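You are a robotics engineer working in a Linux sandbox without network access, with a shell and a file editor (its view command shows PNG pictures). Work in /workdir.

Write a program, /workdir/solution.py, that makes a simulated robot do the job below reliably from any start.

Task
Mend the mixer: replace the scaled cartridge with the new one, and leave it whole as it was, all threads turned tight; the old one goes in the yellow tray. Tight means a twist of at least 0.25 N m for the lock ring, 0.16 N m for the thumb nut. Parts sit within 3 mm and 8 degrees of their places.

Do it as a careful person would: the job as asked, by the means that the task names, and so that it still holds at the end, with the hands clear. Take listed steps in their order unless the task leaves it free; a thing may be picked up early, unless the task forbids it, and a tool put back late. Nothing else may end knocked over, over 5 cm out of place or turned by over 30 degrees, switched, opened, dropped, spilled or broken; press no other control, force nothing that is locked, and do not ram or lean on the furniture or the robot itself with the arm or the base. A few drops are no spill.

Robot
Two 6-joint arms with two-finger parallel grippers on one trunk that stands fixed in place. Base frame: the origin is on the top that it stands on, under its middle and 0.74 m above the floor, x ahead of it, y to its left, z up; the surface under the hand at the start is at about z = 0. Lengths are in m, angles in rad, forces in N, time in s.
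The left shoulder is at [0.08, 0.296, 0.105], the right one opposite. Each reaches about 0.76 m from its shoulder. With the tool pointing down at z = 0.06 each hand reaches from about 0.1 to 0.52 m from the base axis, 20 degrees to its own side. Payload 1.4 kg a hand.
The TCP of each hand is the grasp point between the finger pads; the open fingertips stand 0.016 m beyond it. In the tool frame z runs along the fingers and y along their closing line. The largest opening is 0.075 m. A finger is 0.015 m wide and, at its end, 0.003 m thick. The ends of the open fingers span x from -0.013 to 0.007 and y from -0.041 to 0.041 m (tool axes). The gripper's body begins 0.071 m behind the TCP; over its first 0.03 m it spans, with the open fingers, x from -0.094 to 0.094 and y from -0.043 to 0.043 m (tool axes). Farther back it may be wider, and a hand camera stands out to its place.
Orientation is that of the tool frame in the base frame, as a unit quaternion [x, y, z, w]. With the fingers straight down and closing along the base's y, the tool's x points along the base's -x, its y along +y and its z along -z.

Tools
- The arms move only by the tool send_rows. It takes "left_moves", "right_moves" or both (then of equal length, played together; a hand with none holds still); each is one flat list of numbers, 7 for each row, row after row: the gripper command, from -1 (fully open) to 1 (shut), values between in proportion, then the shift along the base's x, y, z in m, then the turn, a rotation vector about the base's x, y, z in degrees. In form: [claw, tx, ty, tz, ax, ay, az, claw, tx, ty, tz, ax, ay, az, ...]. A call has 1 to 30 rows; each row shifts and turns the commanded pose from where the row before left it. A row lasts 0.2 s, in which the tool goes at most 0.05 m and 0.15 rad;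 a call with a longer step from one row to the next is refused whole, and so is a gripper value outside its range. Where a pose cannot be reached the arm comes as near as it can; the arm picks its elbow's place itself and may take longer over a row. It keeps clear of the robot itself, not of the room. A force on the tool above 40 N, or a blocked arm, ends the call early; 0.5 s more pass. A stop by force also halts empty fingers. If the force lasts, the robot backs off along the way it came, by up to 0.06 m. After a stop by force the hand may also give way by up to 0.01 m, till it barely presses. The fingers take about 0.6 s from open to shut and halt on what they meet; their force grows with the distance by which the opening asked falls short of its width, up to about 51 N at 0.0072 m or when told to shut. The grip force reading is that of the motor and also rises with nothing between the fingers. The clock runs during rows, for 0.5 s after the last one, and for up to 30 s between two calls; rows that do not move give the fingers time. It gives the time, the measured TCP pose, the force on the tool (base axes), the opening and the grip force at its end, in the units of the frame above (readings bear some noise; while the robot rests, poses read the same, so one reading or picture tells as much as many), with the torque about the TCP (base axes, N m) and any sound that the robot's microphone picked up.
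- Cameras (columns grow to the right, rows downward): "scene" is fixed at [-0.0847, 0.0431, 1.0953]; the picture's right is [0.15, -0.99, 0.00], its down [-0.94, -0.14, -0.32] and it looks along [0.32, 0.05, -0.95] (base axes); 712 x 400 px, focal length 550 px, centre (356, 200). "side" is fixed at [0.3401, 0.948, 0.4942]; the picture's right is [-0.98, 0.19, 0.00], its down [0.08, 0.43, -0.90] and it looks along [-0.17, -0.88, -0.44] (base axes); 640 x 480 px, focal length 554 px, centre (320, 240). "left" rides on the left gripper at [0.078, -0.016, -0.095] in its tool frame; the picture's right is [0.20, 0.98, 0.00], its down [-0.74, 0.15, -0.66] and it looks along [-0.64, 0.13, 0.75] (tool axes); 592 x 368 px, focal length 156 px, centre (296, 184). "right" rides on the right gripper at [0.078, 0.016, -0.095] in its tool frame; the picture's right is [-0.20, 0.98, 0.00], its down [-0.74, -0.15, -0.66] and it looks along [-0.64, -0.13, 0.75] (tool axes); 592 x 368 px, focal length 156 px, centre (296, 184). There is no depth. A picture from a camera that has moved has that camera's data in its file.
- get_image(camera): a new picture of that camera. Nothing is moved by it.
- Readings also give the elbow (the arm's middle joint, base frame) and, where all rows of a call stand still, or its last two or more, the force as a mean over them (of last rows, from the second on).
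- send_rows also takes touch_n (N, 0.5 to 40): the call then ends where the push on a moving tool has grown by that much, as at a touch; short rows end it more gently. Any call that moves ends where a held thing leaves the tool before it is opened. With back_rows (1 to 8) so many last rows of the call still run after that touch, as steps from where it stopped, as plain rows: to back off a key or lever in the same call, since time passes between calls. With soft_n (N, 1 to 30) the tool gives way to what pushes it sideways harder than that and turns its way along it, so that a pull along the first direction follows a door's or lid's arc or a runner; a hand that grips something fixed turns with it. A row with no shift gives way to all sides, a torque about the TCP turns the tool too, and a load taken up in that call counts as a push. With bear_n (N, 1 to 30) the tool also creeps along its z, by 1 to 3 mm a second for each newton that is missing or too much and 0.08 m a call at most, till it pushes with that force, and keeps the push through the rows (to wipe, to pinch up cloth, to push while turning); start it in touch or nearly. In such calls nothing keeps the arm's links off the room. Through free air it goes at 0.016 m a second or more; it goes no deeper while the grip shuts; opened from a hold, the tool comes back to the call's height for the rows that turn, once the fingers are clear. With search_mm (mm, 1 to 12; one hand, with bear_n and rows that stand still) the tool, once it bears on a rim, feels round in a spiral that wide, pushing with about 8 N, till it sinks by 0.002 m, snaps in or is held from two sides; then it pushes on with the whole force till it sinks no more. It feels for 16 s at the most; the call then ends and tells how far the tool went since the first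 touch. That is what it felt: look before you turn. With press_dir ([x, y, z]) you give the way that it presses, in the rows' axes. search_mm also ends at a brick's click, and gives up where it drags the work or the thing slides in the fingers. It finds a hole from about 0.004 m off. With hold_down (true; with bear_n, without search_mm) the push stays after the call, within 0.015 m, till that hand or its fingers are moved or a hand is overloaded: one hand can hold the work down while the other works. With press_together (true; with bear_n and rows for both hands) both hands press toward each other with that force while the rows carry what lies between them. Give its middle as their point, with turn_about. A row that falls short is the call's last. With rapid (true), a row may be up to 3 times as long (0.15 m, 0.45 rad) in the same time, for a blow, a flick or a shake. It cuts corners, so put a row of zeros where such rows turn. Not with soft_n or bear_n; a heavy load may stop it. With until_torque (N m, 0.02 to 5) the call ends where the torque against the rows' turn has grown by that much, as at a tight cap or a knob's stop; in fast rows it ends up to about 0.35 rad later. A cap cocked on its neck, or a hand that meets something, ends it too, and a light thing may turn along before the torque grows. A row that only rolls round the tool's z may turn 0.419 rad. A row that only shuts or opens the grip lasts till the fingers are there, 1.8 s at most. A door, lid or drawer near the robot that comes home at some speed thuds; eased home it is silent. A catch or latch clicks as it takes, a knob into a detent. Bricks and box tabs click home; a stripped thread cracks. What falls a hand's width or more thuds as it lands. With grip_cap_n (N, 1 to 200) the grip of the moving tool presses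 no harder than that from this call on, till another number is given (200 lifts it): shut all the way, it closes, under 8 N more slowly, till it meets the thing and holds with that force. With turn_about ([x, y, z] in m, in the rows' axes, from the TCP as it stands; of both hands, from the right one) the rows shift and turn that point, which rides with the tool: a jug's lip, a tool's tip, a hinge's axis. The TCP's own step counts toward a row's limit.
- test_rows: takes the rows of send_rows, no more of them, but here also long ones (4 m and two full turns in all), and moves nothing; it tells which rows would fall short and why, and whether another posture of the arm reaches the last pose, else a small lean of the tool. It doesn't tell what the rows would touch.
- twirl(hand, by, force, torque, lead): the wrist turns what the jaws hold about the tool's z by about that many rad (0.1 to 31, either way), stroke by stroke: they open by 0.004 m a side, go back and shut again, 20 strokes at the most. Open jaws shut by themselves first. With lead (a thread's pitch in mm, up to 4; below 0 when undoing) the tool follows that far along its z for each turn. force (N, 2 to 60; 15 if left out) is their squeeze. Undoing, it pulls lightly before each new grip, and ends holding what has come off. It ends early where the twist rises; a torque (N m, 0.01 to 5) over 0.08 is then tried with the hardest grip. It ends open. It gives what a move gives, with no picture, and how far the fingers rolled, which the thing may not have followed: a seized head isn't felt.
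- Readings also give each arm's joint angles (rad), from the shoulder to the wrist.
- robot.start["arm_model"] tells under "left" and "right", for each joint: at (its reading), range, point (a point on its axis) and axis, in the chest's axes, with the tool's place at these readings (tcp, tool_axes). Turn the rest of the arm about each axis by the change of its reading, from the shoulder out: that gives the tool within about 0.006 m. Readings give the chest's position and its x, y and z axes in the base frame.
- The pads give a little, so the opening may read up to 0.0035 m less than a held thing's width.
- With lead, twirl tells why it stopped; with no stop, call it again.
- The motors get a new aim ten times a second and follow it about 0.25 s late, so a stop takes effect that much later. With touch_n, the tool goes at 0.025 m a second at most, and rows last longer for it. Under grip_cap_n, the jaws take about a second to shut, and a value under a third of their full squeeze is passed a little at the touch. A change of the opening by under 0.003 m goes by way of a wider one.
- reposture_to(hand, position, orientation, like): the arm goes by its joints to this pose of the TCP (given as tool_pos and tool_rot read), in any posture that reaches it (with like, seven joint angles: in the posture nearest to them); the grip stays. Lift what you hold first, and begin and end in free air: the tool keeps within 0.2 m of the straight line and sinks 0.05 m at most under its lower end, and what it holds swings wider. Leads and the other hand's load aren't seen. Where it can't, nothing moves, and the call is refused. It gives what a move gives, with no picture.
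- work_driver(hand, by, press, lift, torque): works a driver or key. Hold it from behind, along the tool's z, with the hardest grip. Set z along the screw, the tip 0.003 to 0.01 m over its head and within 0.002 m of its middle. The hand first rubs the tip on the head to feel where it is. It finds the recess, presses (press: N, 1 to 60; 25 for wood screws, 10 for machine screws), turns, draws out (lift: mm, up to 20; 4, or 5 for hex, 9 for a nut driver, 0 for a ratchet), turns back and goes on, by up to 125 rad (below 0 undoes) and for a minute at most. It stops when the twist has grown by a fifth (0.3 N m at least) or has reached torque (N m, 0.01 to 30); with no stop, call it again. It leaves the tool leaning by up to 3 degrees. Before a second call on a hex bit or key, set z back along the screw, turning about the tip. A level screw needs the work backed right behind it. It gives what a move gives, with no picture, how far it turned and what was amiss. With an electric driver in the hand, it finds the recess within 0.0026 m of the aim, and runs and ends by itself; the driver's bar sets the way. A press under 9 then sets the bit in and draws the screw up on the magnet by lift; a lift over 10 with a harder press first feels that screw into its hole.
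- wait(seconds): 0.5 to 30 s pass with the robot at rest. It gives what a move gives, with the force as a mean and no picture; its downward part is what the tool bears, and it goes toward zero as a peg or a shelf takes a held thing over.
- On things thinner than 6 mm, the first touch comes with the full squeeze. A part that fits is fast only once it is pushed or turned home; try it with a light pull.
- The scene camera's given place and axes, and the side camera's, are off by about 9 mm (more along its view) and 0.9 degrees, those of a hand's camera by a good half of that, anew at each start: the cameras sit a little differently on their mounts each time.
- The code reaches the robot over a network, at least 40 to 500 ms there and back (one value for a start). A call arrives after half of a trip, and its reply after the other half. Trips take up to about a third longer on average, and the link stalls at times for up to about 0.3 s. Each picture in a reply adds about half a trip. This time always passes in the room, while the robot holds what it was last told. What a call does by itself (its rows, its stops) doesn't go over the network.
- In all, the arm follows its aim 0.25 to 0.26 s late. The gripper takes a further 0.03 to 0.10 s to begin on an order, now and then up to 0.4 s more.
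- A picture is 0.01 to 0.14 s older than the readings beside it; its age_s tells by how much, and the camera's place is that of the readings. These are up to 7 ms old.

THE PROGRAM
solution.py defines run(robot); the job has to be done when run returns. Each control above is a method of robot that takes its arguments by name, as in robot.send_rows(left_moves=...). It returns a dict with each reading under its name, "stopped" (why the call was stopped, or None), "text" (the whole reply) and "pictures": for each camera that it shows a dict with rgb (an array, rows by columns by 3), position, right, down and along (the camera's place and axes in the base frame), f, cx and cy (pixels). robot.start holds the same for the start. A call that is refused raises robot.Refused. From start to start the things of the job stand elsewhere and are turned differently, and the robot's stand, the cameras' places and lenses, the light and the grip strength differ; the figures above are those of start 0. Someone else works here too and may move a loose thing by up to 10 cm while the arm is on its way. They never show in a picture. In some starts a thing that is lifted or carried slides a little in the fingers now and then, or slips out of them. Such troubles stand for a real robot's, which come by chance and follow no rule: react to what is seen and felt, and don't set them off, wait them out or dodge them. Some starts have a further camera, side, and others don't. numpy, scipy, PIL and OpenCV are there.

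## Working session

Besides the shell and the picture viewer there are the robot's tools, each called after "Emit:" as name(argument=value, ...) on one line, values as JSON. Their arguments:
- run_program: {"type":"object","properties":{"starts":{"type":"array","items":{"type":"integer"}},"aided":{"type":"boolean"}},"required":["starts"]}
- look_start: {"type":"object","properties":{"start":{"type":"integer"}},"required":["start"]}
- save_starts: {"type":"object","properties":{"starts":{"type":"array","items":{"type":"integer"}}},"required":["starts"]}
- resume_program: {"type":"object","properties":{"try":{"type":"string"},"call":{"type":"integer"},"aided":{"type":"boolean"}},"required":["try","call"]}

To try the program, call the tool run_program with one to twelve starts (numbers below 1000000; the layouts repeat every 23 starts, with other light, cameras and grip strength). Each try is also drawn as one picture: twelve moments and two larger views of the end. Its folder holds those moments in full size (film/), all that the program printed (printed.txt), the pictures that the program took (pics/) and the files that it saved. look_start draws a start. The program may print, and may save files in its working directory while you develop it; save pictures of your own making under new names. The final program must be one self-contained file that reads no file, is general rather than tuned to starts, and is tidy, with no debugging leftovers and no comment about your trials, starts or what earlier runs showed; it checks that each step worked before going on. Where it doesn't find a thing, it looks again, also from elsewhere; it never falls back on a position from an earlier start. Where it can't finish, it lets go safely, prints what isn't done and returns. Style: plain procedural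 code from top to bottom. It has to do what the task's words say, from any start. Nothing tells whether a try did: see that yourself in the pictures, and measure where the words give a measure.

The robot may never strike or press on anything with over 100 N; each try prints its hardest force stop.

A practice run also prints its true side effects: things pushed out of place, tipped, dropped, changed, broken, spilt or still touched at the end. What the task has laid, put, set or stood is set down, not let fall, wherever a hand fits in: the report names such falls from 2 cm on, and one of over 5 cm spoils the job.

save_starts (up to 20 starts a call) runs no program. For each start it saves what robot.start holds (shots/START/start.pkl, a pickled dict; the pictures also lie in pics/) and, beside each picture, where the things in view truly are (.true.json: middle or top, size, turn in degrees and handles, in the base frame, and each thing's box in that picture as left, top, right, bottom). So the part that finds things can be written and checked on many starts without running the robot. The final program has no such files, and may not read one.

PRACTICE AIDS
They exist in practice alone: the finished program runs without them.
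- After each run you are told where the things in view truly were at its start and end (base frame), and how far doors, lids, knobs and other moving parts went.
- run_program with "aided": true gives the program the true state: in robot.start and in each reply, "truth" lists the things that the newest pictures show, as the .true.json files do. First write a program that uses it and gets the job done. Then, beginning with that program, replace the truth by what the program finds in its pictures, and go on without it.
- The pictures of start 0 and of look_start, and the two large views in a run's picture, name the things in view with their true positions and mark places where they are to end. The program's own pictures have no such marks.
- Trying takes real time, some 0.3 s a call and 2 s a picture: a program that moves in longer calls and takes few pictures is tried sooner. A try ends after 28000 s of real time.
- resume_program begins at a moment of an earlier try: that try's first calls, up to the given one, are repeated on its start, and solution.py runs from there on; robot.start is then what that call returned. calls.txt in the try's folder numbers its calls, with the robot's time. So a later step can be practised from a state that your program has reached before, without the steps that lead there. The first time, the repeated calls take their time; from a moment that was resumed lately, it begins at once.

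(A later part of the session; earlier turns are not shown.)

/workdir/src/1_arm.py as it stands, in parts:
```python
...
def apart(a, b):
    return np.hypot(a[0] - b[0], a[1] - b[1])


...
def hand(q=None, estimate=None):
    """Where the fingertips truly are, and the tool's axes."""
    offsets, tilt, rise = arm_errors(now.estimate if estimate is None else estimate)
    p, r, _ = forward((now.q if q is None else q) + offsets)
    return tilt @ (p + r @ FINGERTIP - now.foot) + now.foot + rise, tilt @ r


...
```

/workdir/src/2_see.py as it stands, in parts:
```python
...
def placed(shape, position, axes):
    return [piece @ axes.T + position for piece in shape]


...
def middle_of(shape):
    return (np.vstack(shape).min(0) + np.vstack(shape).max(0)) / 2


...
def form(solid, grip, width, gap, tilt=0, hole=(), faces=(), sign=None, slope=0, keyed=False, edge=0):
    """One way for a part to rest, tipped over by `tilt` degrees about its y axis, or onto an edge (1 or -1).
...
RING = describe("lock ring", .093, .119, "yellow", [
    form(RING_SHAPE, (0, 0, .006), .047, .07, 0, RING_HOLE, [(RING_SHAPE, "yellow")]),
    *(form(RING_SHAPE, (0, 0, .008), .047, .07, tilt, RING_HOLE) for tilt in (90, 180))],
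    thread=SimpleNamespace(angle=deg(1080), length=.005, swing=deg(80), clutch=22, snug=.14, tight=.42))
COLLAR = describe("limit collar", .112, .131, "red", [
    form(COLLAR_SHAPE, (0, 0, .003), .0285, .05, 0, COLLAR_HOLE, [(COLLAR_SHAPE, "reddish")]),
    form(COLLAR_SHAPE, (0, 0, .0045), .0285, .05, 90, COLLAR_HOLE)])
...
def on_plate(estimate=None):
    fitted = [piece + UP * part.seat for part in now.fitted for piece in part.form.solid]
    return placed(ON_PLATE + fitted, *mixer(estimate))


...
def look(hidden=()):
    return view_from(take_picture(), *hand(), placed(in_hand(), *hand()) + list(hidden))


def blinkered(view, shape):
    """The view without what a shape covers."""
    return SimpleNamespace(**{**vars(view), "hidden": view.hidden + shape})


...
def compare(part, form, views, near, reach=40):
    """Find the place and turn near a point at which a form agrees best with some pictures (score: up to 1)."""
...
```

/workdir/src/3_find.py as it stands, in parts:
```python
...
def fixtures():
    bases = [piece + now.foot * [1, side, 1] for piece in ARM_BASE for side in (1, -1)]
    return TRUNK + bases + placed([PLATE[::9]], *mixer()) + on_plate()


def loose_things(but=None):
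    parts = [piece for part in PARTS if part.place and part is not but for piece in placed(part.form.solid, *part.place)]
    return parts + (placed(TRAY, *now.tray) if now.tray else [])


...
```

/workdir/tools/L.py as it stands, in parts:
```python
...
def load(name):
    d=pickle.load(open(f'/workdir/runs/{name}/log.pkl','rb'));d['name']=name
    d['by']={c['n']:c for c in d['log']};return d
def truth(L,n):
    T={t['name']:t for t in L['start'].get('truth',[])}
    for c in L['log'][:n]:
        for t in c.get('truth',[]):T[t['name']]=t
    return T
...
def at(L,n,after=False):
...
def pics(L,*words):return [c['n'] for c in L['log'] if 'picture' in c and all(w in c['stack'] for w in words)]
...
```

View /workdir/v/a.png

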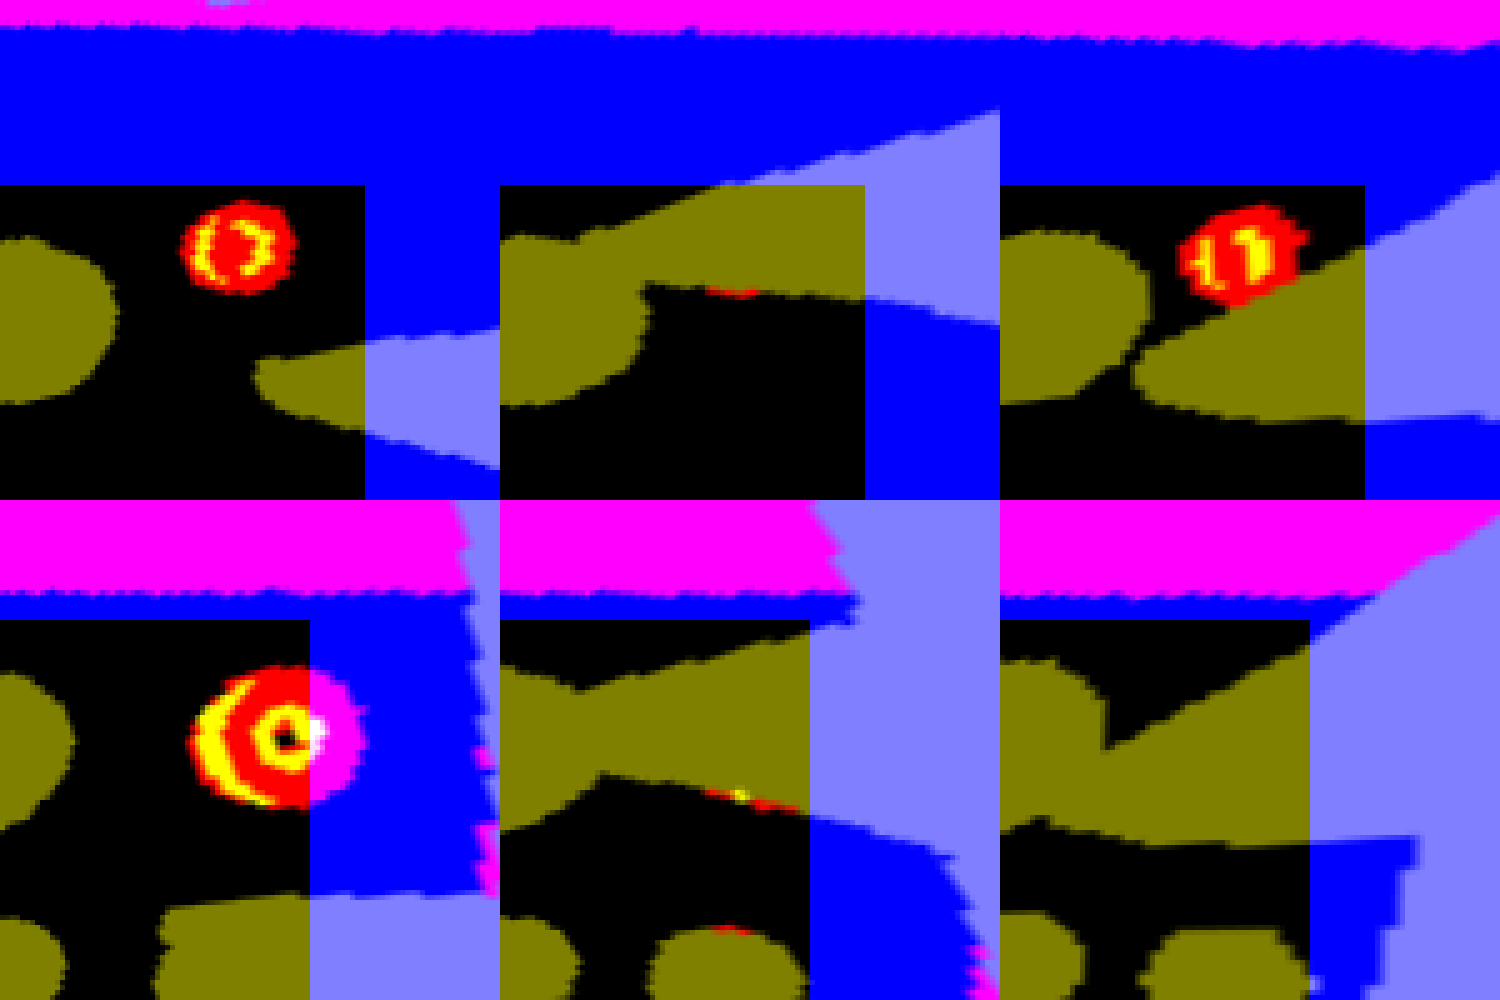

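```bash
cd /workdir && cat > tools/c1.py <<'E'
"""scores of forms under different colours, for inspect groups and first search pictures"""
exec(open('/workdir/tools/L.py').read())
from multiprocessing import Pool
NM={"old cartridge": "scaled cartridge", "handle": "mixer handle"}
part=globals()[sys.argv[1]];cols=sys.argv[2].split(',');k=NM.get(part.name,part.name)
def one(name):
    L=load(name);out=[]
    ns=[n for n in pics(L,'inspect') if 'search' not in L['by'][n]['stack']]
    groups=[]
    for n in ns:
        if groups and n-groups[-1][-1]<=2: groups[-1].append(n)
        else: groups.append([n])
    for g in groups:
        at(L,g[0]);t=truth(L,g[-1]).get(k)
        if not part.place or not t or apart(hand()[0],t['centre'])>.04 or apart(hand()[0],middle_of(placed(part.form.solid,*part.place)))>.012 or t['centre'][2]>.05: continue
        near=middle_of(placed(part.form.solid,*part.place))
        s=max(n for n in pics(L,'search') if n<g[0])
        for kind,gg in (('far',[s]),('near',g)):
            vs=[]
            for n in gg: at(L,n);vs.append(blinkered(look(on_plate()),fixtures()+loose_things(part)))
            line='%-14s %4d %-4s tilt %3d '%(name,gg[0],kind,t['tilt'])
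            for c in cols:
                part.colour=c
                line+=' | '+c+' '+' '.join('%.2f'%compare(part,f,vs,near).score for f in part.forms)
            out.append(line)
    return out
names=sorted(os.path.basename(os.path.dirname(p)) for a in sys.argv[3:] for p in glob.glob(f'/workdir/runs/{a}*/log.pkl'))
with Pool(2) as P: R=sum(P.map(one,names),[])
for kind in ('far ','near'):
    for l in R:
        if kind in l: print(l)
E
time python3 tools/c1.py RING yellow,any,tan 034 035 038
```

```text
034_start0      793 far  tilt 180  | yellow 0.83 0.69 0.84 | any 0.86 0.73 0.93 | tan 0.85 0.73 0.92
034_start0      849 far  tilt   0  | yellow 0.87 0.72 0.84 | any 0.91 0.74 0.89 | tan 0.90 0.74 0.87
034_start0      861 far  tilt   0  | yellow 0.87 0.72 0.83 | any 0.91 0.74 0.89 | tan 0.91 0.74 0.87
034_start17     841 far  tilt   0  | yellow 0.80 0.73 0.80 | any 0.87 0.78 0.88 | tan 0.87 0.78 0.87
034_start20     768 far  tilt  90  | yellow 0.48 0.83 0.49 | any 0.52 0.89 0.53 | tan 0.51 0.86 0.52
034_start20     816 far  tilt   0  | yellow 0.85 0.71 0.81 | any 0.90 0.76 0.89 | tan 0.90 0.77 0.88
034_start20     828 far  tilt   0  | yellow 0.85 0.70 0.80 | any 0.90 0.76 0.88 | tan 0.91 0.75 0.88
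034_start3      790 far  tilt  90  | yellow 0.47 0.79 0.47 | any 0.51 0.84 0.54 | tan 0.49 0.81 0.51
034_start3      838 far  tilt   0  | yellow 0.82 0.70 0.81 | any 0.88 0.75 0.88 | tan 0.88 0.75 0.88
034_start3      850 far  tilt   0  | yellow 0.82 0.70 0.81 | any 0.88 0.75 0.89 | tan 0.88 0.75 0.88
034_start8      728 far  tilt 180  | yellow 0.82 0.64 0.83 | any 0.87 0.73 0.93 | tan 0.86 0.72 0.93
034_start8      784 far  tilt   0  | yellow 0.85 0.70 0.82 | any 0.90 0.73 0.89 | tan 0.90 0.73 0.88
034_start8      796 far  tilt   0  | yellow 0.86 0.71 0.83 | any 0.91 0.72 0.89 | tan 0.91 0.72 0.89
035_start0      684 far  tilt   0  | yellow 0.77 0.68 0.68 | any 0.88 0.82 0.81 | tan 0.82 0.70 0.77
035_start0      818 far  tilt   0  | yellow 0.76 0.67 0.69 | any 0.87 0.80 0.84 | tan 0.80 0.69 0.77
035_start0      830 far  tilt   0  | yellow 0.76 0.68 0.68 | any 0.88 0.80 0.83 | tan 0.80 0.69 0.77
035_start0      960 far  tilt   0  | yellow 0.76 0.67 0.68 | any 0.88 0.79 0.83 | tan 0.81 0.70 0.76
035_start0      972 far  tilt   0  | yellow 0.77 0.68 0.69 | any 0.88 0.80 0.83 | tan 0.82 0.71 0.77
035_start0     1092 far  tilt   0  | yellow 0.78 0.69 0.71 | any 0.88 0.80 0.83 | tan 0.80 0.70 0.76
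035_start0     1104 far  tilt   0  | yellow 0.77 0.68 0.69 | any 0.89 0.80 0.83 | tan 0.81 0.69 0.76
035_start0     1229 far  tilt   0  | yellow 0.75 0.67 0.68 | any 0.88 0.79 0.83 | tan 0.79 0.69 0.75
035_start0     1241 far  tilt   0  | yellow 0.76 0.68 0.69 | any 0.88 0.79 0.83 | tan 0.79 0.69 0.76
035_start10     281 far  tilt 180  | yellow 0.78 0.72 0.81 | any 0.81 0.81 0.90 | tan 0.80 0.81 0.89
035_start10     336 far  tilt   0  | yellow 0.79 0.75 0.79 | any 0.88 0.80 0.89 | tan 0.88 0.81 0.89
035_start12     443 far  tilt   0  | yellow 0.69 0.67 0.65 | any 0.86 0.79 0.85 | tan 0.80 0.73 0.78
035_start14     258 far  tilt 180  | yellow 0.82 0.70 0.87 | any 0.89 0.76 0.96 | tan 0.86 0.77 0.94
035_start14     314 far  tilt   0  | yellow 0.88 0.74 0.87 | any 0.92 0.75 0.90 | tan 0.92 0.75 0.89
035_start17     553 far  tilt   0  | yellow 0.65 0.59 0.67 | any 0.85 0.70 0.86 | tan 0.75 0.67 0.77
035_start17     609 far  tilt   0  | yellow 0.74 0.69 0.71 | any 0.86 0.78 0.87 | tan 0.82 0.73 0.79
035_start19     435 far  tilt   0  | yellow 0.78 0.71 0.70 | any 0.88 0.82 0.85 | tan 0.84 0.74 0.79
035_start19     461 far  tilt   0  | yellow 0.82 0.82 0.77 | any 0.91 0.88 0.87 | tan 0.86 0.86 0.83
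035_start19     473 far  tilt   0  | yellow 0.82 0.82 0.77 | any 0.90 0.86 0.87 | tan 0.86 0.87 0.83
035_start2      574 far  tilt   0  | yellow 0.78 0.76 0.73 | any 0.89 0.88 0.85 | tan 0.83 0.81 0.80
035_start2      599 far  tilt   0  | yellow 0.77 0.78 0.72 | any 0.89 0.88 0.86 | tan 0.83 0.83 0.81
035_start2      611 far  tilt   0  | yellow 0.79 0.77 0.73 | any 0.89 0.87 0.85 | tan 0.84 0.81 0.81
035_start22     328 far  tilt   0  | yellow 0.71 0.76 0.71 | any 0.86 0.85 0.87 | tan 0.84 0.86 0.84
035_start6      295 far  tilt   0  | yellow 0.73 0.75 0.71 | any 0.86 0.81 0.87 | tan 0.89 0.83 0.90
035_start6      572 far  tilt   0  | yellow 0.72 0.76 0.69 | any 0.85 0.83 0.87 | tan 0.89 0.85 0.89
035_start6      615 far  tilt   0  | yellow 0.81 0.80 0.79 | any 0.87 0.83 0.88 | tan 0.90 0.86 0.88
035_start6      639 far  tilt   0  | yellow 0.81 0.81 0.79 | any 0.87 0.83 0.88 | tan 0.90 0.85 0.89
035_start8      378 far  tilt 150  | yellow 0.69 0.78 0.77 | any 0.69 0.84 0.76 | tan 0.67 0.84 0.76
035_start8      424 far  tilt 180  | yellow 0.75 0.69 0.78 | any 0.81 0.79 0.87 | tan 0.81 0.78 0.89
035_start8      490 far  tilt   0  | yellow 0.81 0.74 0.81 | any 0.85 0.78 0.85 | tan 0.86 0.76 0.85
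038_start2000   340 far  tilt   0  | yellow 0.74 0.69 0.71 | any 0.86 0.81 0.85 | tan 0.82 0.74 0.78
038_start2001   396 far  tilt   0  | yellow 0.71 0.68 0.69 | any 0.86 0.82 0.86 | tan 0.82 0.76 0.81
038_start2002   373 far  tilt   0  | yellow 0.69 0.66 0.61 | any 0.87 0.81 0.85 | tan 0.82 0.74 0.79
038_start2003   352 far  tilt   0  | yellow 0.73 0.68 0.69 | any 0.88 0.81 0.85 | tan 0.81 0.72 0.78
038_start2004   326 far  tilt   0  | yellow 0.66 0.62 0.64 | any 0.84 0.81 0.84 | tan 0.84 0.75 0.82
038_start2005   382 far  tilt   0  | yellow 0.77 0.72 0.72 | any 0.88 0.84 0.86 | tan 0.83 0.77 0.80
038_start2006   256 far  tilt 180  | yellow 0.75 0.57 0.75 | any 0.84 0.70 0.87 | tan 0.85 0.68 0.89
038_start2006   283 far  tilt 180  | yellow 0.78 0.59 0.78 | any 0.85 0.68 0.89 | tan 0.85 0.67 0.90
038_start2006   310 far  tilt 180  | yellow 0.77 0.58 0.77 | any 0.86 0.69 0.89 | tan 0.86 0.67 0.91
038_start2006   337 far  tilt 180  | yellow 0.78 0.59 0.77 | any 0.85 0.68 0.89 | tan 0.86 0.66 0.91
038_start2006   364 far  tilt 180  | yellow 0.78 0.59 0.78 | any 0.85 0.68 0.89 | tan 0.86 0.67 0.91
038_start2006   391 far  tilt 180  | yellow 0.77 0.59 0.77 | any 0.85 0.68 0.89 | tan 0.86 0.67 0.91
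038_start2007   330 far  tilt   0  | yellow 0.67 0.63 0.62 | any 0.87 0.78 0.85 | tan 0.81 0.71 0.78
038_start2008   506 far  tilt   0  | yellow 0.76 0.71 0.69 | any 0.89 0.82 0.85 | tan 0.82 0.73 0.78
038_start2009   328 far  tilt   0  | yellow 0.65 0.56 0.61 | any 0.86 0.75 0.87 | tan 0.77 0.65 0.76
038_start2010   444 far  tilt   0  | yellow 0.66 0.57 0.66 | any 0.83 0.80 0.84 | tan 0.86 0.74 0.83
038_start2010   516 far  tilt   0  | yellow 0.63 0.54 0.64 | any 0.83 0.80 0.84 | tan 0.86 0.73 0.82
038_start2010   630 far  tilt   0  | yellow 0.65 0.55 0.63 | any 0.83 0.81 0.84 | tan 0.86 0.74 0.82
038_start2011   333 far  tilt   0  | yellow 0.64 0.57 0.62 | any 0.85 0.75 0.87 | tan 0.76 0.64 0.74
034_start0      796 near tilt 180  | yellow 0.80 0.69 0.89 | any 0.82 0.74 0.92 | tan 0.79 0.72 0.92
034_start0      852 near tilt   0  | yellow 0.85 0.72 0.76 | any 0.87 0.78 0.85 | tan 0.88 0.72 0.84
034_start0      864 near tilt   0  | yellow 0.84 0.71 0.76 | any 0.86 0.77 0.85 | tan 0.85 0.72 0.81
034_start17     844 near tilt   0  | yellow 0.74 0.61 0.69 | any 0.84 0.69 0.84 | tan 0.79 0.64 0.78
034_start20     771 near tilt  90  | yellow 0.67 0.84 0.71 | any 0.67 0.86 0.70 | tan 0.64 0.80 0.69
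034_start20     819 near tilt   0  | yellow 0.88 0.69 0.79 | any 0.89 0.75 0.86 | tan 0.89 0.71 0.84
034_start20     831 near tilt   0  | yellow 0.88 0.69 0.79 | any 0.89 0.74 0.86 | tan 0.87 0.69 0.82
034_start3      793 near tilt  90  | yellow 0.63 0.76 0.66 | any 0.66 0.82 0.68 | tan 0.60 0.74 0.64
034_start3      841 near tilt   0  | yellow 0.79 0.69 0.75 | any 0.86 0.75 0.86 | tan 0.85 0.71 0.83
034_start3      853 near tilt   0  | yellow 0.78 0.63 0.73 | any 0.84 0.70 0.83 | tan 0.82 0.65 0.80
034_start8      731 near tilt 180  | yellow 0.78 0.68 0.87 | any 0.83 0.74 0.94 | tan 0.79 0.72 0.91
034_start8      787 near tilt   0  | yellow 0.87 0.69 0.80 | any 0.90 0.74 0.88 | tan 0.88 0.71 0.84
034_start8      799 near tilt   0  | yellow 0.88 0.64 0.78 | any 0.87 0.71 0.86 | tan 0.87 0.64 0.81
035_start0      687 near tilt   0  | yellow 0.82 0.69 0.77 | any 0.85 0.75 0.84 | tan 0.88 0.71 0.84
035_start0      821 near tilt   0  | yellow 0.80 0.69 0.74 | any 0.89 0.78 0.86 | tan 0.81 0.74 0.79
035_start0      833 near tilt   0  | yellow 0.81 0.67 0.75 | any 0.87 0.74 0.86 | tan 0.89 0.70 0.84
035_start0      963 near tilt   0  | yellow 0.78 0.68 0.72 | any 0.90 0.78 0.87 | tan 0.82 0.74 0.78
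035_start0      975 near tilt   0  | yellow 0.79 0.65 0.73 | any 0.89 0.72 0.87 | tan 0.89 0.69 0.83
035_start0     1095 near tilt   0  | yellow 0.78 0.68 0.72 | any 0.90 0.78 0.87 | tan 0.82 0.75 0.78
035_start0     1107 near tilt   0  | yellow 0.79 0.66 0.73 | any 0.89 0.73 0.87 | tan 0.83 0.69 0.80
035_start0     1232 near tilt   0  | yellow 0.78 0.68 0.72 | any 0.90 0.78 0.87 | tan 0.81 0.73 0.78
035_start0     1244 near tilt   0  | yellow 0.78 0.64 0.72 | any 0.90 0.72 0.86 | tan 0.87 0.68 0.82
035_start10     284 near tilt 180  | yellow 0.73 0.66 0.82 | any 0.76 0.72 0.86 | tan 0.74 0.70 0.86
035_start10     339 near tilt   0  | yellow 0.77 0.66 0.73 | any 0.89 0.75 0.87 | tan 0.85 0.70 0.83
035_start12     446 near tilt   0  | yellow 0.80 0.60 0.74 | any 0.89 0.67 0.85 | tan 0.83 0.62 0.79
035_start14     261 near tilt 180  | yellow 0.81 0.71 0.90 | any 0.86 0.75 0.95 | tan 0.82 0.73 0.93
035_start14     317 near tilt   0  | yellow 0.88 0.70 0.80 | any 0.92 0.76 0.88 | tan 0.89 0.71 0.84
035_start17     556 near tilt   0  | yellow 0.73 0.58 0.68 | any 0.87 0.69 0.85 | tan 0.82 0.65 0.80
035_start17     612 near tilt   0  | yellow 0.73 0.59 0.69 | any 0.88 0.70 0.86 | tan 0.81 0.65 0.80
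035_start19     438 near tilt   0  | yellow 0.90 0.65 0.79 | any 0.91 0.71 0.87 | tan 0.90 0.65 0.82
035_start19     464 near tilt   0  | yellow 0.89 0.71 0.80 | any 0.93 0.75 0.87 | tan 0.90 0.72 0.83
035_start19     476 near tilt   0  | yellow 0.89 0.64 0.80 | any 0.92 0.69 0.87 | tan 0.89 0.63 0.81
035_start2      577 near tilt   0  | yellow 0.83 0.61 0.74 | any 0.88 0.69 0.86 | tan 0.78 0.61 0.74
035_start2      602 near tilt   0  | yellow 0.76 0.64 0.70 | any 0.89 0.77 0.86 | tan 0.75 0.70 0.72
035_start2      614 near tilt   0  | yellow 0.83 0.60 0.74 | any 0.88 0.69 0.86 | tan 0.79 0.61 0.75
035_start22     331 near tilt   0  | yellow 0.80 0.68 0.75 | any 0.89 0.75 0.87 | tan 0.84 0.69 0.83
035_start6      298 near tilt   0  | yellow 0.83 0.71 0.75 | any 0.86 0.77 0.86 | tan 0.89 0.73 0.87
035_start6      575 near tilt   0  | yellow 0.90 0.64 0.80 | any 0.88 0.71 0.86 | tan 0.90 0.64 0.83
035_start6      618 near tilt   0  | yellow 0.86 0.68 0.78 | any 0.90 0.76 0.88 | tan 0.90 0.71 0.85
035_start6      642 near tilt   0  | yellow 0.91 0.63 0.80 | any 0.89 0.70 0.86 | tan 0.90 0.63 0.82
035_start8      381 near tilt 150  | yellow 0.67 0.74 0.75 | any 0.66 0.78 0.75 | tan 0.66 0.75 0.75
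035_start8      427 near tilt 180  | yellow 0.73 0.65 0.81 | any 0.79 0.73 0.89 | tan 0.76 0.70 0.87
035_start8      493 near tilt   0  | yellow 0.81 0.65 0.73 | any 0.84 0.73 0.83 | tan 0.84 0.68 0.81
038_start2000   343 near tilt   0  | yellow 0.92 0.66 0.82 | any 0.88 0.73 0.87 | tan 0.91 0.68 0.85
038_start2001   399 near tilt   0  | yellow 0.86 0.64 0.78 | any 0.88 0.72 0.88 | tan 0.88 0.66 0.83
038_start2002   376 near tilt   0  | yellow 0.87 0.60 0.77 | any 0.91 0.68 0.86 | tan 0.88 0.61 0.80
038_start2003   355 near tilt   0  | yellow 0.81 0.63 0.74 | any 0.88 0.71 0.88 | tan 0.83 0.64 0.78
038_start2004   329 near tilt   0  | yellow 0.93 0.68 0.83 | any 0.83 0.75 0.83 | tan 0.89 0.71 0.86
038_start2005   385 near tilt   0  | yellow 0.87 0.65 0.78 | any 0.89 0.72 0.88 | tan 0.89 0.65 0.82
038_start2006   259 near tilt 180  | yellow 0.68 0.60 0.72 | any 0.72 0.67 0.81 | tan 0.71 0.66 0.80
038_start2006   286 near tilt 180  | yellow 0.69 0.60 0.72 | any 0.73 0.68 0.82 | tan 0.72 0.67 0.81
038_start2006   313 near tilt 180  | yellow 0.71 0.60 0.73 | any 0.75 0.69 0.83 | tan 0.73 0.67 0.82
038_start2006   340 near tilt 180  | yellow 0.70 0.60 0.73 | any 0.74 0.68 0.82 | tan 0.72 0.66 0.82
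038_start2006   367 near tilt 180  | yellow 0.73 0.60 0.75 | any 0.78 0.70 0.86 | tan 0.77 0.68 0.85
038_start2006   394 near tilt 180  | yellow 0.69 0.60 0.72 | any 0.73 0.68 0.82 | tan 0.72 0.66 0.81
038_start2007   333 near tilt   0  | yellow 0.88 0.62 0.79 | any 0.91 0.69 0.87 | tan 0.88 0.64 0.82
038_start2008   509 near tilt   0  | yellow 0.88 0.65 0.78 | any 0.90 0.71 0.87 | tan 0.87 0.65 0.81
038_start2009   331 near tilt   0  | yellow 0.89 0.64 0.77 | any 0.86 0.72 0.86 | tan 0.87 0.67 0.80
038_start2010   447 near tilt   0  | yellow 0.92 0.73 0.82 | any 0.84 0.77 0.84 | tan 0.89 0.75 0.87
038_start2010   519 near tilt   0  | yellow 0.92 0.73 0.82 | any 0.84 0.78 0.83 | tan 0.89 0.75 0.87
038_start2010   633 near tilt   0  | yellow 0.91 0.74 0.81 | any 0.83 0.77 0.83 | tan 0.89 0.75 0.87
038_start2011   336 near tilt   0  | yellow 0.85 0.65 0.75 | any 0.87 0.74 0.86 | tan 0.85 0.68 0.80
real	2m37.762s
user	4m49.674s
sys	0m5.721s
```

```bash
cd /workdir && time python3 tools/c1.py COLLAR red,any,reddish 034 035 038
```

```text
034_start0      623 far  tilt  90  | red 0.50 0.84 | any 0.56 0.83 | reddish 0.56 0.83
034_start0      668 far  tilt 180  | red 0.86 0.60 | any 0.86 0.64 | reddish 0.86 0.64
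034_start0      680 far  tilt 180  | red 0.84 0.58 | any 0.86 0.64 | reddish 0.86 0.64
034_start13     641 far  tilt  90  | red 0.49 0.86 | any 0.56 0.87 | reddish 0.56 0.87
034_start13     687 far  tilt 180  | red 0.84 0.61 | any 0.88 0.67 | reddish 0.88 0.67
034_start13     699 far  tilt 180  | red 0.84 0.61 | any 0.88 0.67 | reddish 0.88 0.67
034_start17     621 far  tilt  90  | red 0.47 0.82 | any 0.58 0.82 | reddish 0.58 0.82
034_start17     669 far  tilt 180  | red 0.84 0.66 | any 0.82 0.68 | reddish 0.82 0.68
034_start17     681 far  tilt 180  | red 0.86 0.67 | any 0.84 0.70 | reddish 0.84 0.70
034_start20     611 far  tilt  90  | red 0.50 0.84 | any 0.57 0.81 | reddish 0.57 0.81
034_start20     657 far  tilt 180  | red 0.86 0.62 | any 0.85 0.65 | reddish 0.85 0.65
034_start20     669 far  tilt 180  | red 0.86 0.62 | any 0.85 0.66 | reddish 0.85 0.66
034_start3      627 far  tilt  90  | red 0.48 0.82 | any 0.59 0.82 | reddish 0.59 0.82
034_start3      675 far  tilt 180  | red 0.82 0.62 | any 0.81 0.68 | reddish 0.81 0.68
034_start3      687 far  tilt 180  | red 0.83 0.64 | any 0.81 0.67 | reddish 0.81 0.67
034_start8      559 far  tilt  90  | red 0.48 0.76 | any 0.54 0.78 | reddish 0.54 0.78
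034_start8      604 far  tilt 180  | red 0.86 0.59 | any 0.87 0.64 | reddish 0.87 0.64
034_start8      616 far  tilt 180  | red 0.85 0.59 | any 0.87 0.65 | reddish 0.87 0.65
035_start0     1398 far  tilt   0  | red 0.78 0.67 | any 0.86 0.81 | reddish 0.86 0.81
035_start0     1441 far  tilt   0  | red 0.82 0.82 | any 0.86 0.84 | reddish 0.86 0.84
035_start0     1453 far  tilt   0  | red 0.67 0.68 | any 0.83 0.84 | reddish 0.83 0.84
035_start10     220 far  tilt   0  | red 0.80 0.62 | any 0.75 0.64 | reddish 0.75 0.64
035_start12     541 far  tilt   0  | red 0.67 0.69 | any 0.79 0.78 | reddish 0.79 0.78
035_start12     565 far  tilt  90  | red 0.50 0.83 | any 0.56 0.85 | reddish 0.56 0.85
035_start12     613 far  tilt   0  | red 0.80 0.64 | any 0.86 0.71 | reddish 0.86 0.71
035_start12     625 far  tilt   0  | red 0.80 0.63 | any 0.86 0.71 | reddish 0.86 0.71
035_start17     720 far  tilt   0  | red 0.70 0.72 | any 0.79 0.76 | reddish 0.79 0.76
035_start19     574 far  tilt   0  | red 0.82 0.77 | any 0.77 0.82 | reddish 0.77 0.82
035_start19     598 far  tilt  90  | red 0.80 0.85 | any 0.81 0.83 | reddish 0.81 0.83
035_start19     647 far  tilt 180  | red 0.84 0.61 | any 0.88 0.66 | reddish 0.88 0.66
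035_start19     659 far  tilt 180  | red 0.84 0.60 | any 0.88 0.67 | reddish 0.88 0.67
035_start2      713 far  tilt   0  | red 0.68 0.66 | any 0.83 0.85 | reddish 0.83 0.85
035_start2      737 far  tilt   0  | red 0.64 0.66 | any 0.83 0.84 | reddish 0.83 0.84
035_start2      752 far  tilt   0  | red 0.72 0.68 | any 0.83 0.84 | reddish 0.83 0.84
035_start22     243 far  tilt   0  | red 0.79 0.78 | any 0.79 0.81 | reddish 0.79 0.81
035_start6      738 far  tilt   0  | red 0.82 0.81 | any 0.76 0.79 | reddish 0.76 0.79
035_start8      316 far  tilt   0  | red 0.83 0.83 | any 0.83 0.82 | reddish 0.83 0.82
038_start2000   444 far  tilt   0  | red 0.75 0.71 | any 0.77 0.81 | reddish 0.77 0.81
038_start2001   525 far  tilt   0  | red 0.71 0.70 | any 0.77 0.82 | reddish 0.77 0.82
038_start2002   471 far  tilt   0  | red 0.66 0.65 | any 0.76 0.81 | reddish 0.76 0.81
038_start2003   468 far  tilt   0  | red 0.70 0.66 | any 0.83 0.85 | reddish 0.83 0.85
038_start2004   444 far  tilt   0  | red 0.73 0.65 | any 0.81 0.83 | reddish 0.81 0.83
038_start2005   484 far  tilt   0  | red 0.79 0.74 | any 0.75 0.81 | reddish 0.75 0.81
038_start2007   448 far  tilt   0  | red 0.73 0.68 | any 0.84 0.83 | reddish 0.84 0.83
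038_start2008   622 far  tilt   0  | red 0.70 0.64 | any 0.85 0.83 | reddish 0.85 0.83
038_start2009   427 far  tilt   0  | red 0.80 0.73 | any 0.80 0.84 | reddish 0.80 0.84
034_start0      626 near tilt  90  | red 0.69 0.87 | any 0.68 0.83 | reddish 0.68 0.83
034_start0      671 near tilt 180  | red 0.88 0.72 | any 0.88 0.77 | reddish 0.88 0.77
034_start0      683 near tilt 180  | red 0.88 0.72 | any 0.87 0.77 | reddish 0.87 0.77
034_start13     644 near tilt  90  | red 0.70 0.86 | any 0.70 0.85 | reddish 0.70 0.85
034_start13     690 near tilt 180  | red 0.89 0.71 | any 0.90 0.77 | reddish 0.90 0.77
034_start13     702 near tilt 180  | red 0.89 0.71 | any 0.90 0.77 | reddish 0.90 0.77
034_start17     624 near tilt  90  | red 0.67 0.79 | any 0.71 0.86 | reddish 0.71 0.86
034_start17     672 near tilt 180  | red 0.80 0.68 | any 0.90 0.78 | reddish 0.90 0.78
034_start17     684 near tilt 180  | red 0.76 0.63 | any 0.89 0.76 | reddish 0.89 0.76
034_start20     614 near tilt  90  | red 0.70 0.83 | any 0.71 0.85 | reddish 0.71 0.85
034_start20     660 near tilt 180  | red 0.88 0.70 | any 0.88 0.78 | reddish 0.88 0.78
034_start20     672 near tilt 180  | red 0.88 0.71 | any 0.88 0.78 | reddish 0.88 0.78
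034_start3      630 near tilt  90  | red 0.68 0.80 | any 0.70 0.87 | reddish 0.70 0.87
034_start3      678 near tilt 180  | red 0.83 0.69 | any 0.88 0.78 | reddish 0.88 0.78
034_start3      690 near tilt 180  | red 0.82 0.66 | any 0.89 0.77 | reddish 0.89 0.77
034_start8      562 near tilt  90  | red 0.67 0.79 | any 0.69 0.81 | reddish 0.69 0.81
034_start8      607 near tilt 180  | red 0.89 0.70 | any 0.91 0.76 | reddish 0.91 0.76
034_start8      619 near tilt 180  | red 0.88 0.70 | any 0.91 0.76 | reddish 0.91 0.76
035_start0     1401 near tilt   0  | red 0.85 0.68 | any 0.92 0.78 | reddish 0.92 0.78
035_start0     1444 near tilt   0  | red 0.84 0.68 | any 0.93 0.77 | reddish 0.93 0.77
035_start0     1456 near tilt   0  | red 0.80 0.67 | any 0.93 0.76 | reddish 0.93 0.76
035_start10     223 near tilt   0  | red 0.78 0.60 | any 0.77 0.64 | reddish 0.77 0.64
035_start12     544 near tilt   0  | red 0.81 0.66 | any 0.92 0.76 | reddish 0.92 0.76
035_start12     568 near tilt  90  | red 0.70 0.84 | any 0.71 0.87 | reddish 0.71 0.87
035_start12     616 near tilt   0  | red 0.82 0.67 | any 0.92 0.77 | reddish 0.92 0.77
035_start12     628 near tilt   0  | red 0.81 0.65 | any 0.91 0.77 | reddish 0.91 0.77
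035_start17     723 near tilt   0  | red 0.79 0.64 | any 0.91 0.76 | reddish 0.91 0.76
035_start19     577 near tilt   0  | red 0.86 0.70 | any 0.90 0.78 | reddish 0.90 0.78
035_start19     601 near tilt  90  | red 0.72 0.87 | any 0.72 0.87 | reddish 0.72 0.87
035_start19     650 near tilt 180  | red 0.87 0.70 | any 0.92 0.77 | reddish 0.92 0.77
035_start19     662 near tilt 180  | red 0.88 0.69 | any 0.93 0.77 | reddish 0.93 0.77
035_start2      716 near tilt   0  | red 0.82 0.65 | any 0.91 0.74 | reddish 0.91 0.74
035_start2      740 near tilt   0  | red 0.82 0.68 | any 0.92 0.78 | reddish 0.92 0.78
035_start2      755 near tilt   0  | red 0.81 0.65 | any 0.91 0.74 | reddish 0.91 0.74
035_start22     246 near tilt   0  | red 0.84 0.69 | any 0.92 0.78 | reddish 0.92 0.78
035_start6      741 near tilt   0  | red 0.89 0.69 | any 0.88 0.78 | reddish 0.88 0.78
035_start8      319 near tilt   0  | red 0.86 0.69 | any 0.93 0.77 | reddish 0.93 0.77
038_start2000   447 near tilt   0  | red 0.91 0.71 | any 0.89 0.79 | reddish 0.90 0.78
038_start2001   528 near tilt   0  | red 0.86 0.68 | any 0.90 0.78 | reddish 0.90 0.78
038_start2002   474 near tilt   0  | red 0.86 0.67 | any 0.91 0.77 | reddish 0.91 0.77
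038_start2003   471 near tilt   0  | red 0.78 0.66 | any 0.92 0.76 | reddish 0.92 0.76
038_start2004   447 near tilt   0  | red 0.91 0.70 | any 0.83 0.78 | reddish 0.83 0.78
038_start2005   487 near tilt   0  | red 0.84 0.69 | any 0.92 0.78 | reddish 0.92 0.78
038_start2007   451 near tilt   0  | red 0.87 0.69 | any 0.91 0.78 | reddish 0.91 0.78
038_start2008   625 near tilt   0  | red 0.88 0.69 | any 0.89 0.78 | reddish 0.89 0.78
038_start2009   430 near tilt   0  | red 0.87 0.69 | any 0.90 0.77 | reddish 0.90 0.77
real	0m22.791s
user	0m41.219s
sys	0m3.200s
```

```bash
cd /workdir && python3 - <<'E'
exec(open('tools/L.py').read())
for nm,part,cols in (('038_start2010',RING,('any','tan')),('038_start2011',COLLAR,('any',))):
    L=load(nm)
    for n in [n for n in pics(L,'search') if n>340 and (part is RING or n>430)][:14]:
        at(L,n);v=blinkered(look(),fixtures()+loose_things(part));o=[]
        for c in cols:
            part.colour=c;o.append(round(compare(part,part.forms[0],[v],part.place[0]).score,2))
        print(nm,n,o)
E
```

```text
038_start2010 342 [np.float64(0.8), np.float64(0.85)]
038_start2010 345 [np.float64(0.35), np.float64(0.34)]
038_start2010 348 [np.float64(0.34), np.float64(0.34)]
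038_start2010 351 [np.float64(0.79), np.float64(0.83)]
038_start2010 354 [np.float64(0.8), np.float64(0.85)]
038_start2010 357 [np.float64(0.82), np.float64(0.83)]
038_start2010 360 [np.float64(0.84), np.float64(0.86)]
038_start2010 363 [np.float64(0.77), np.float64(0.71)]
038_start2010 366 [np.float64(0.32), np.float64(0.32)]
038_start2010 369 [np.float64(0.32), np.float64(0.32)]
038_start2010 372 [np.float64(0.32), np.float64(0.32)]
038_start2010 375 [np.float64(0.32), np.float64(0.32)]
038_start2010 378 [np.float64(0.33), np.float64(0.33)]
038_start2010 384 [np.float64(0.8), np.float64(0.86)]
038_start2011 433 [np.float64(0.78)]
038_start2011 436 [np.float64(0.32)]
038_start2011 439 [np.float64(0.75)]
038_start2011 442 [np.float64(0.78)]
038_start2011 445 [np.float64(0.78)]
038_start2011 448 [np.float64(0.75)]
038_start2011 451 [np.float64(0.83)]
038_start2011 454 [np.float64(0.48)]
038_start2011 457 [np.float64(0.28)]
038_start2011 460 [np.float64(0.29)]
038_start2011 463 [np.float64(0.29)]
038_start2011 466 [np.float64(0.29)]
038_start2011 469 [np.float64(0.3)]
038_start2011 475 [np.float64(0.78)]
```

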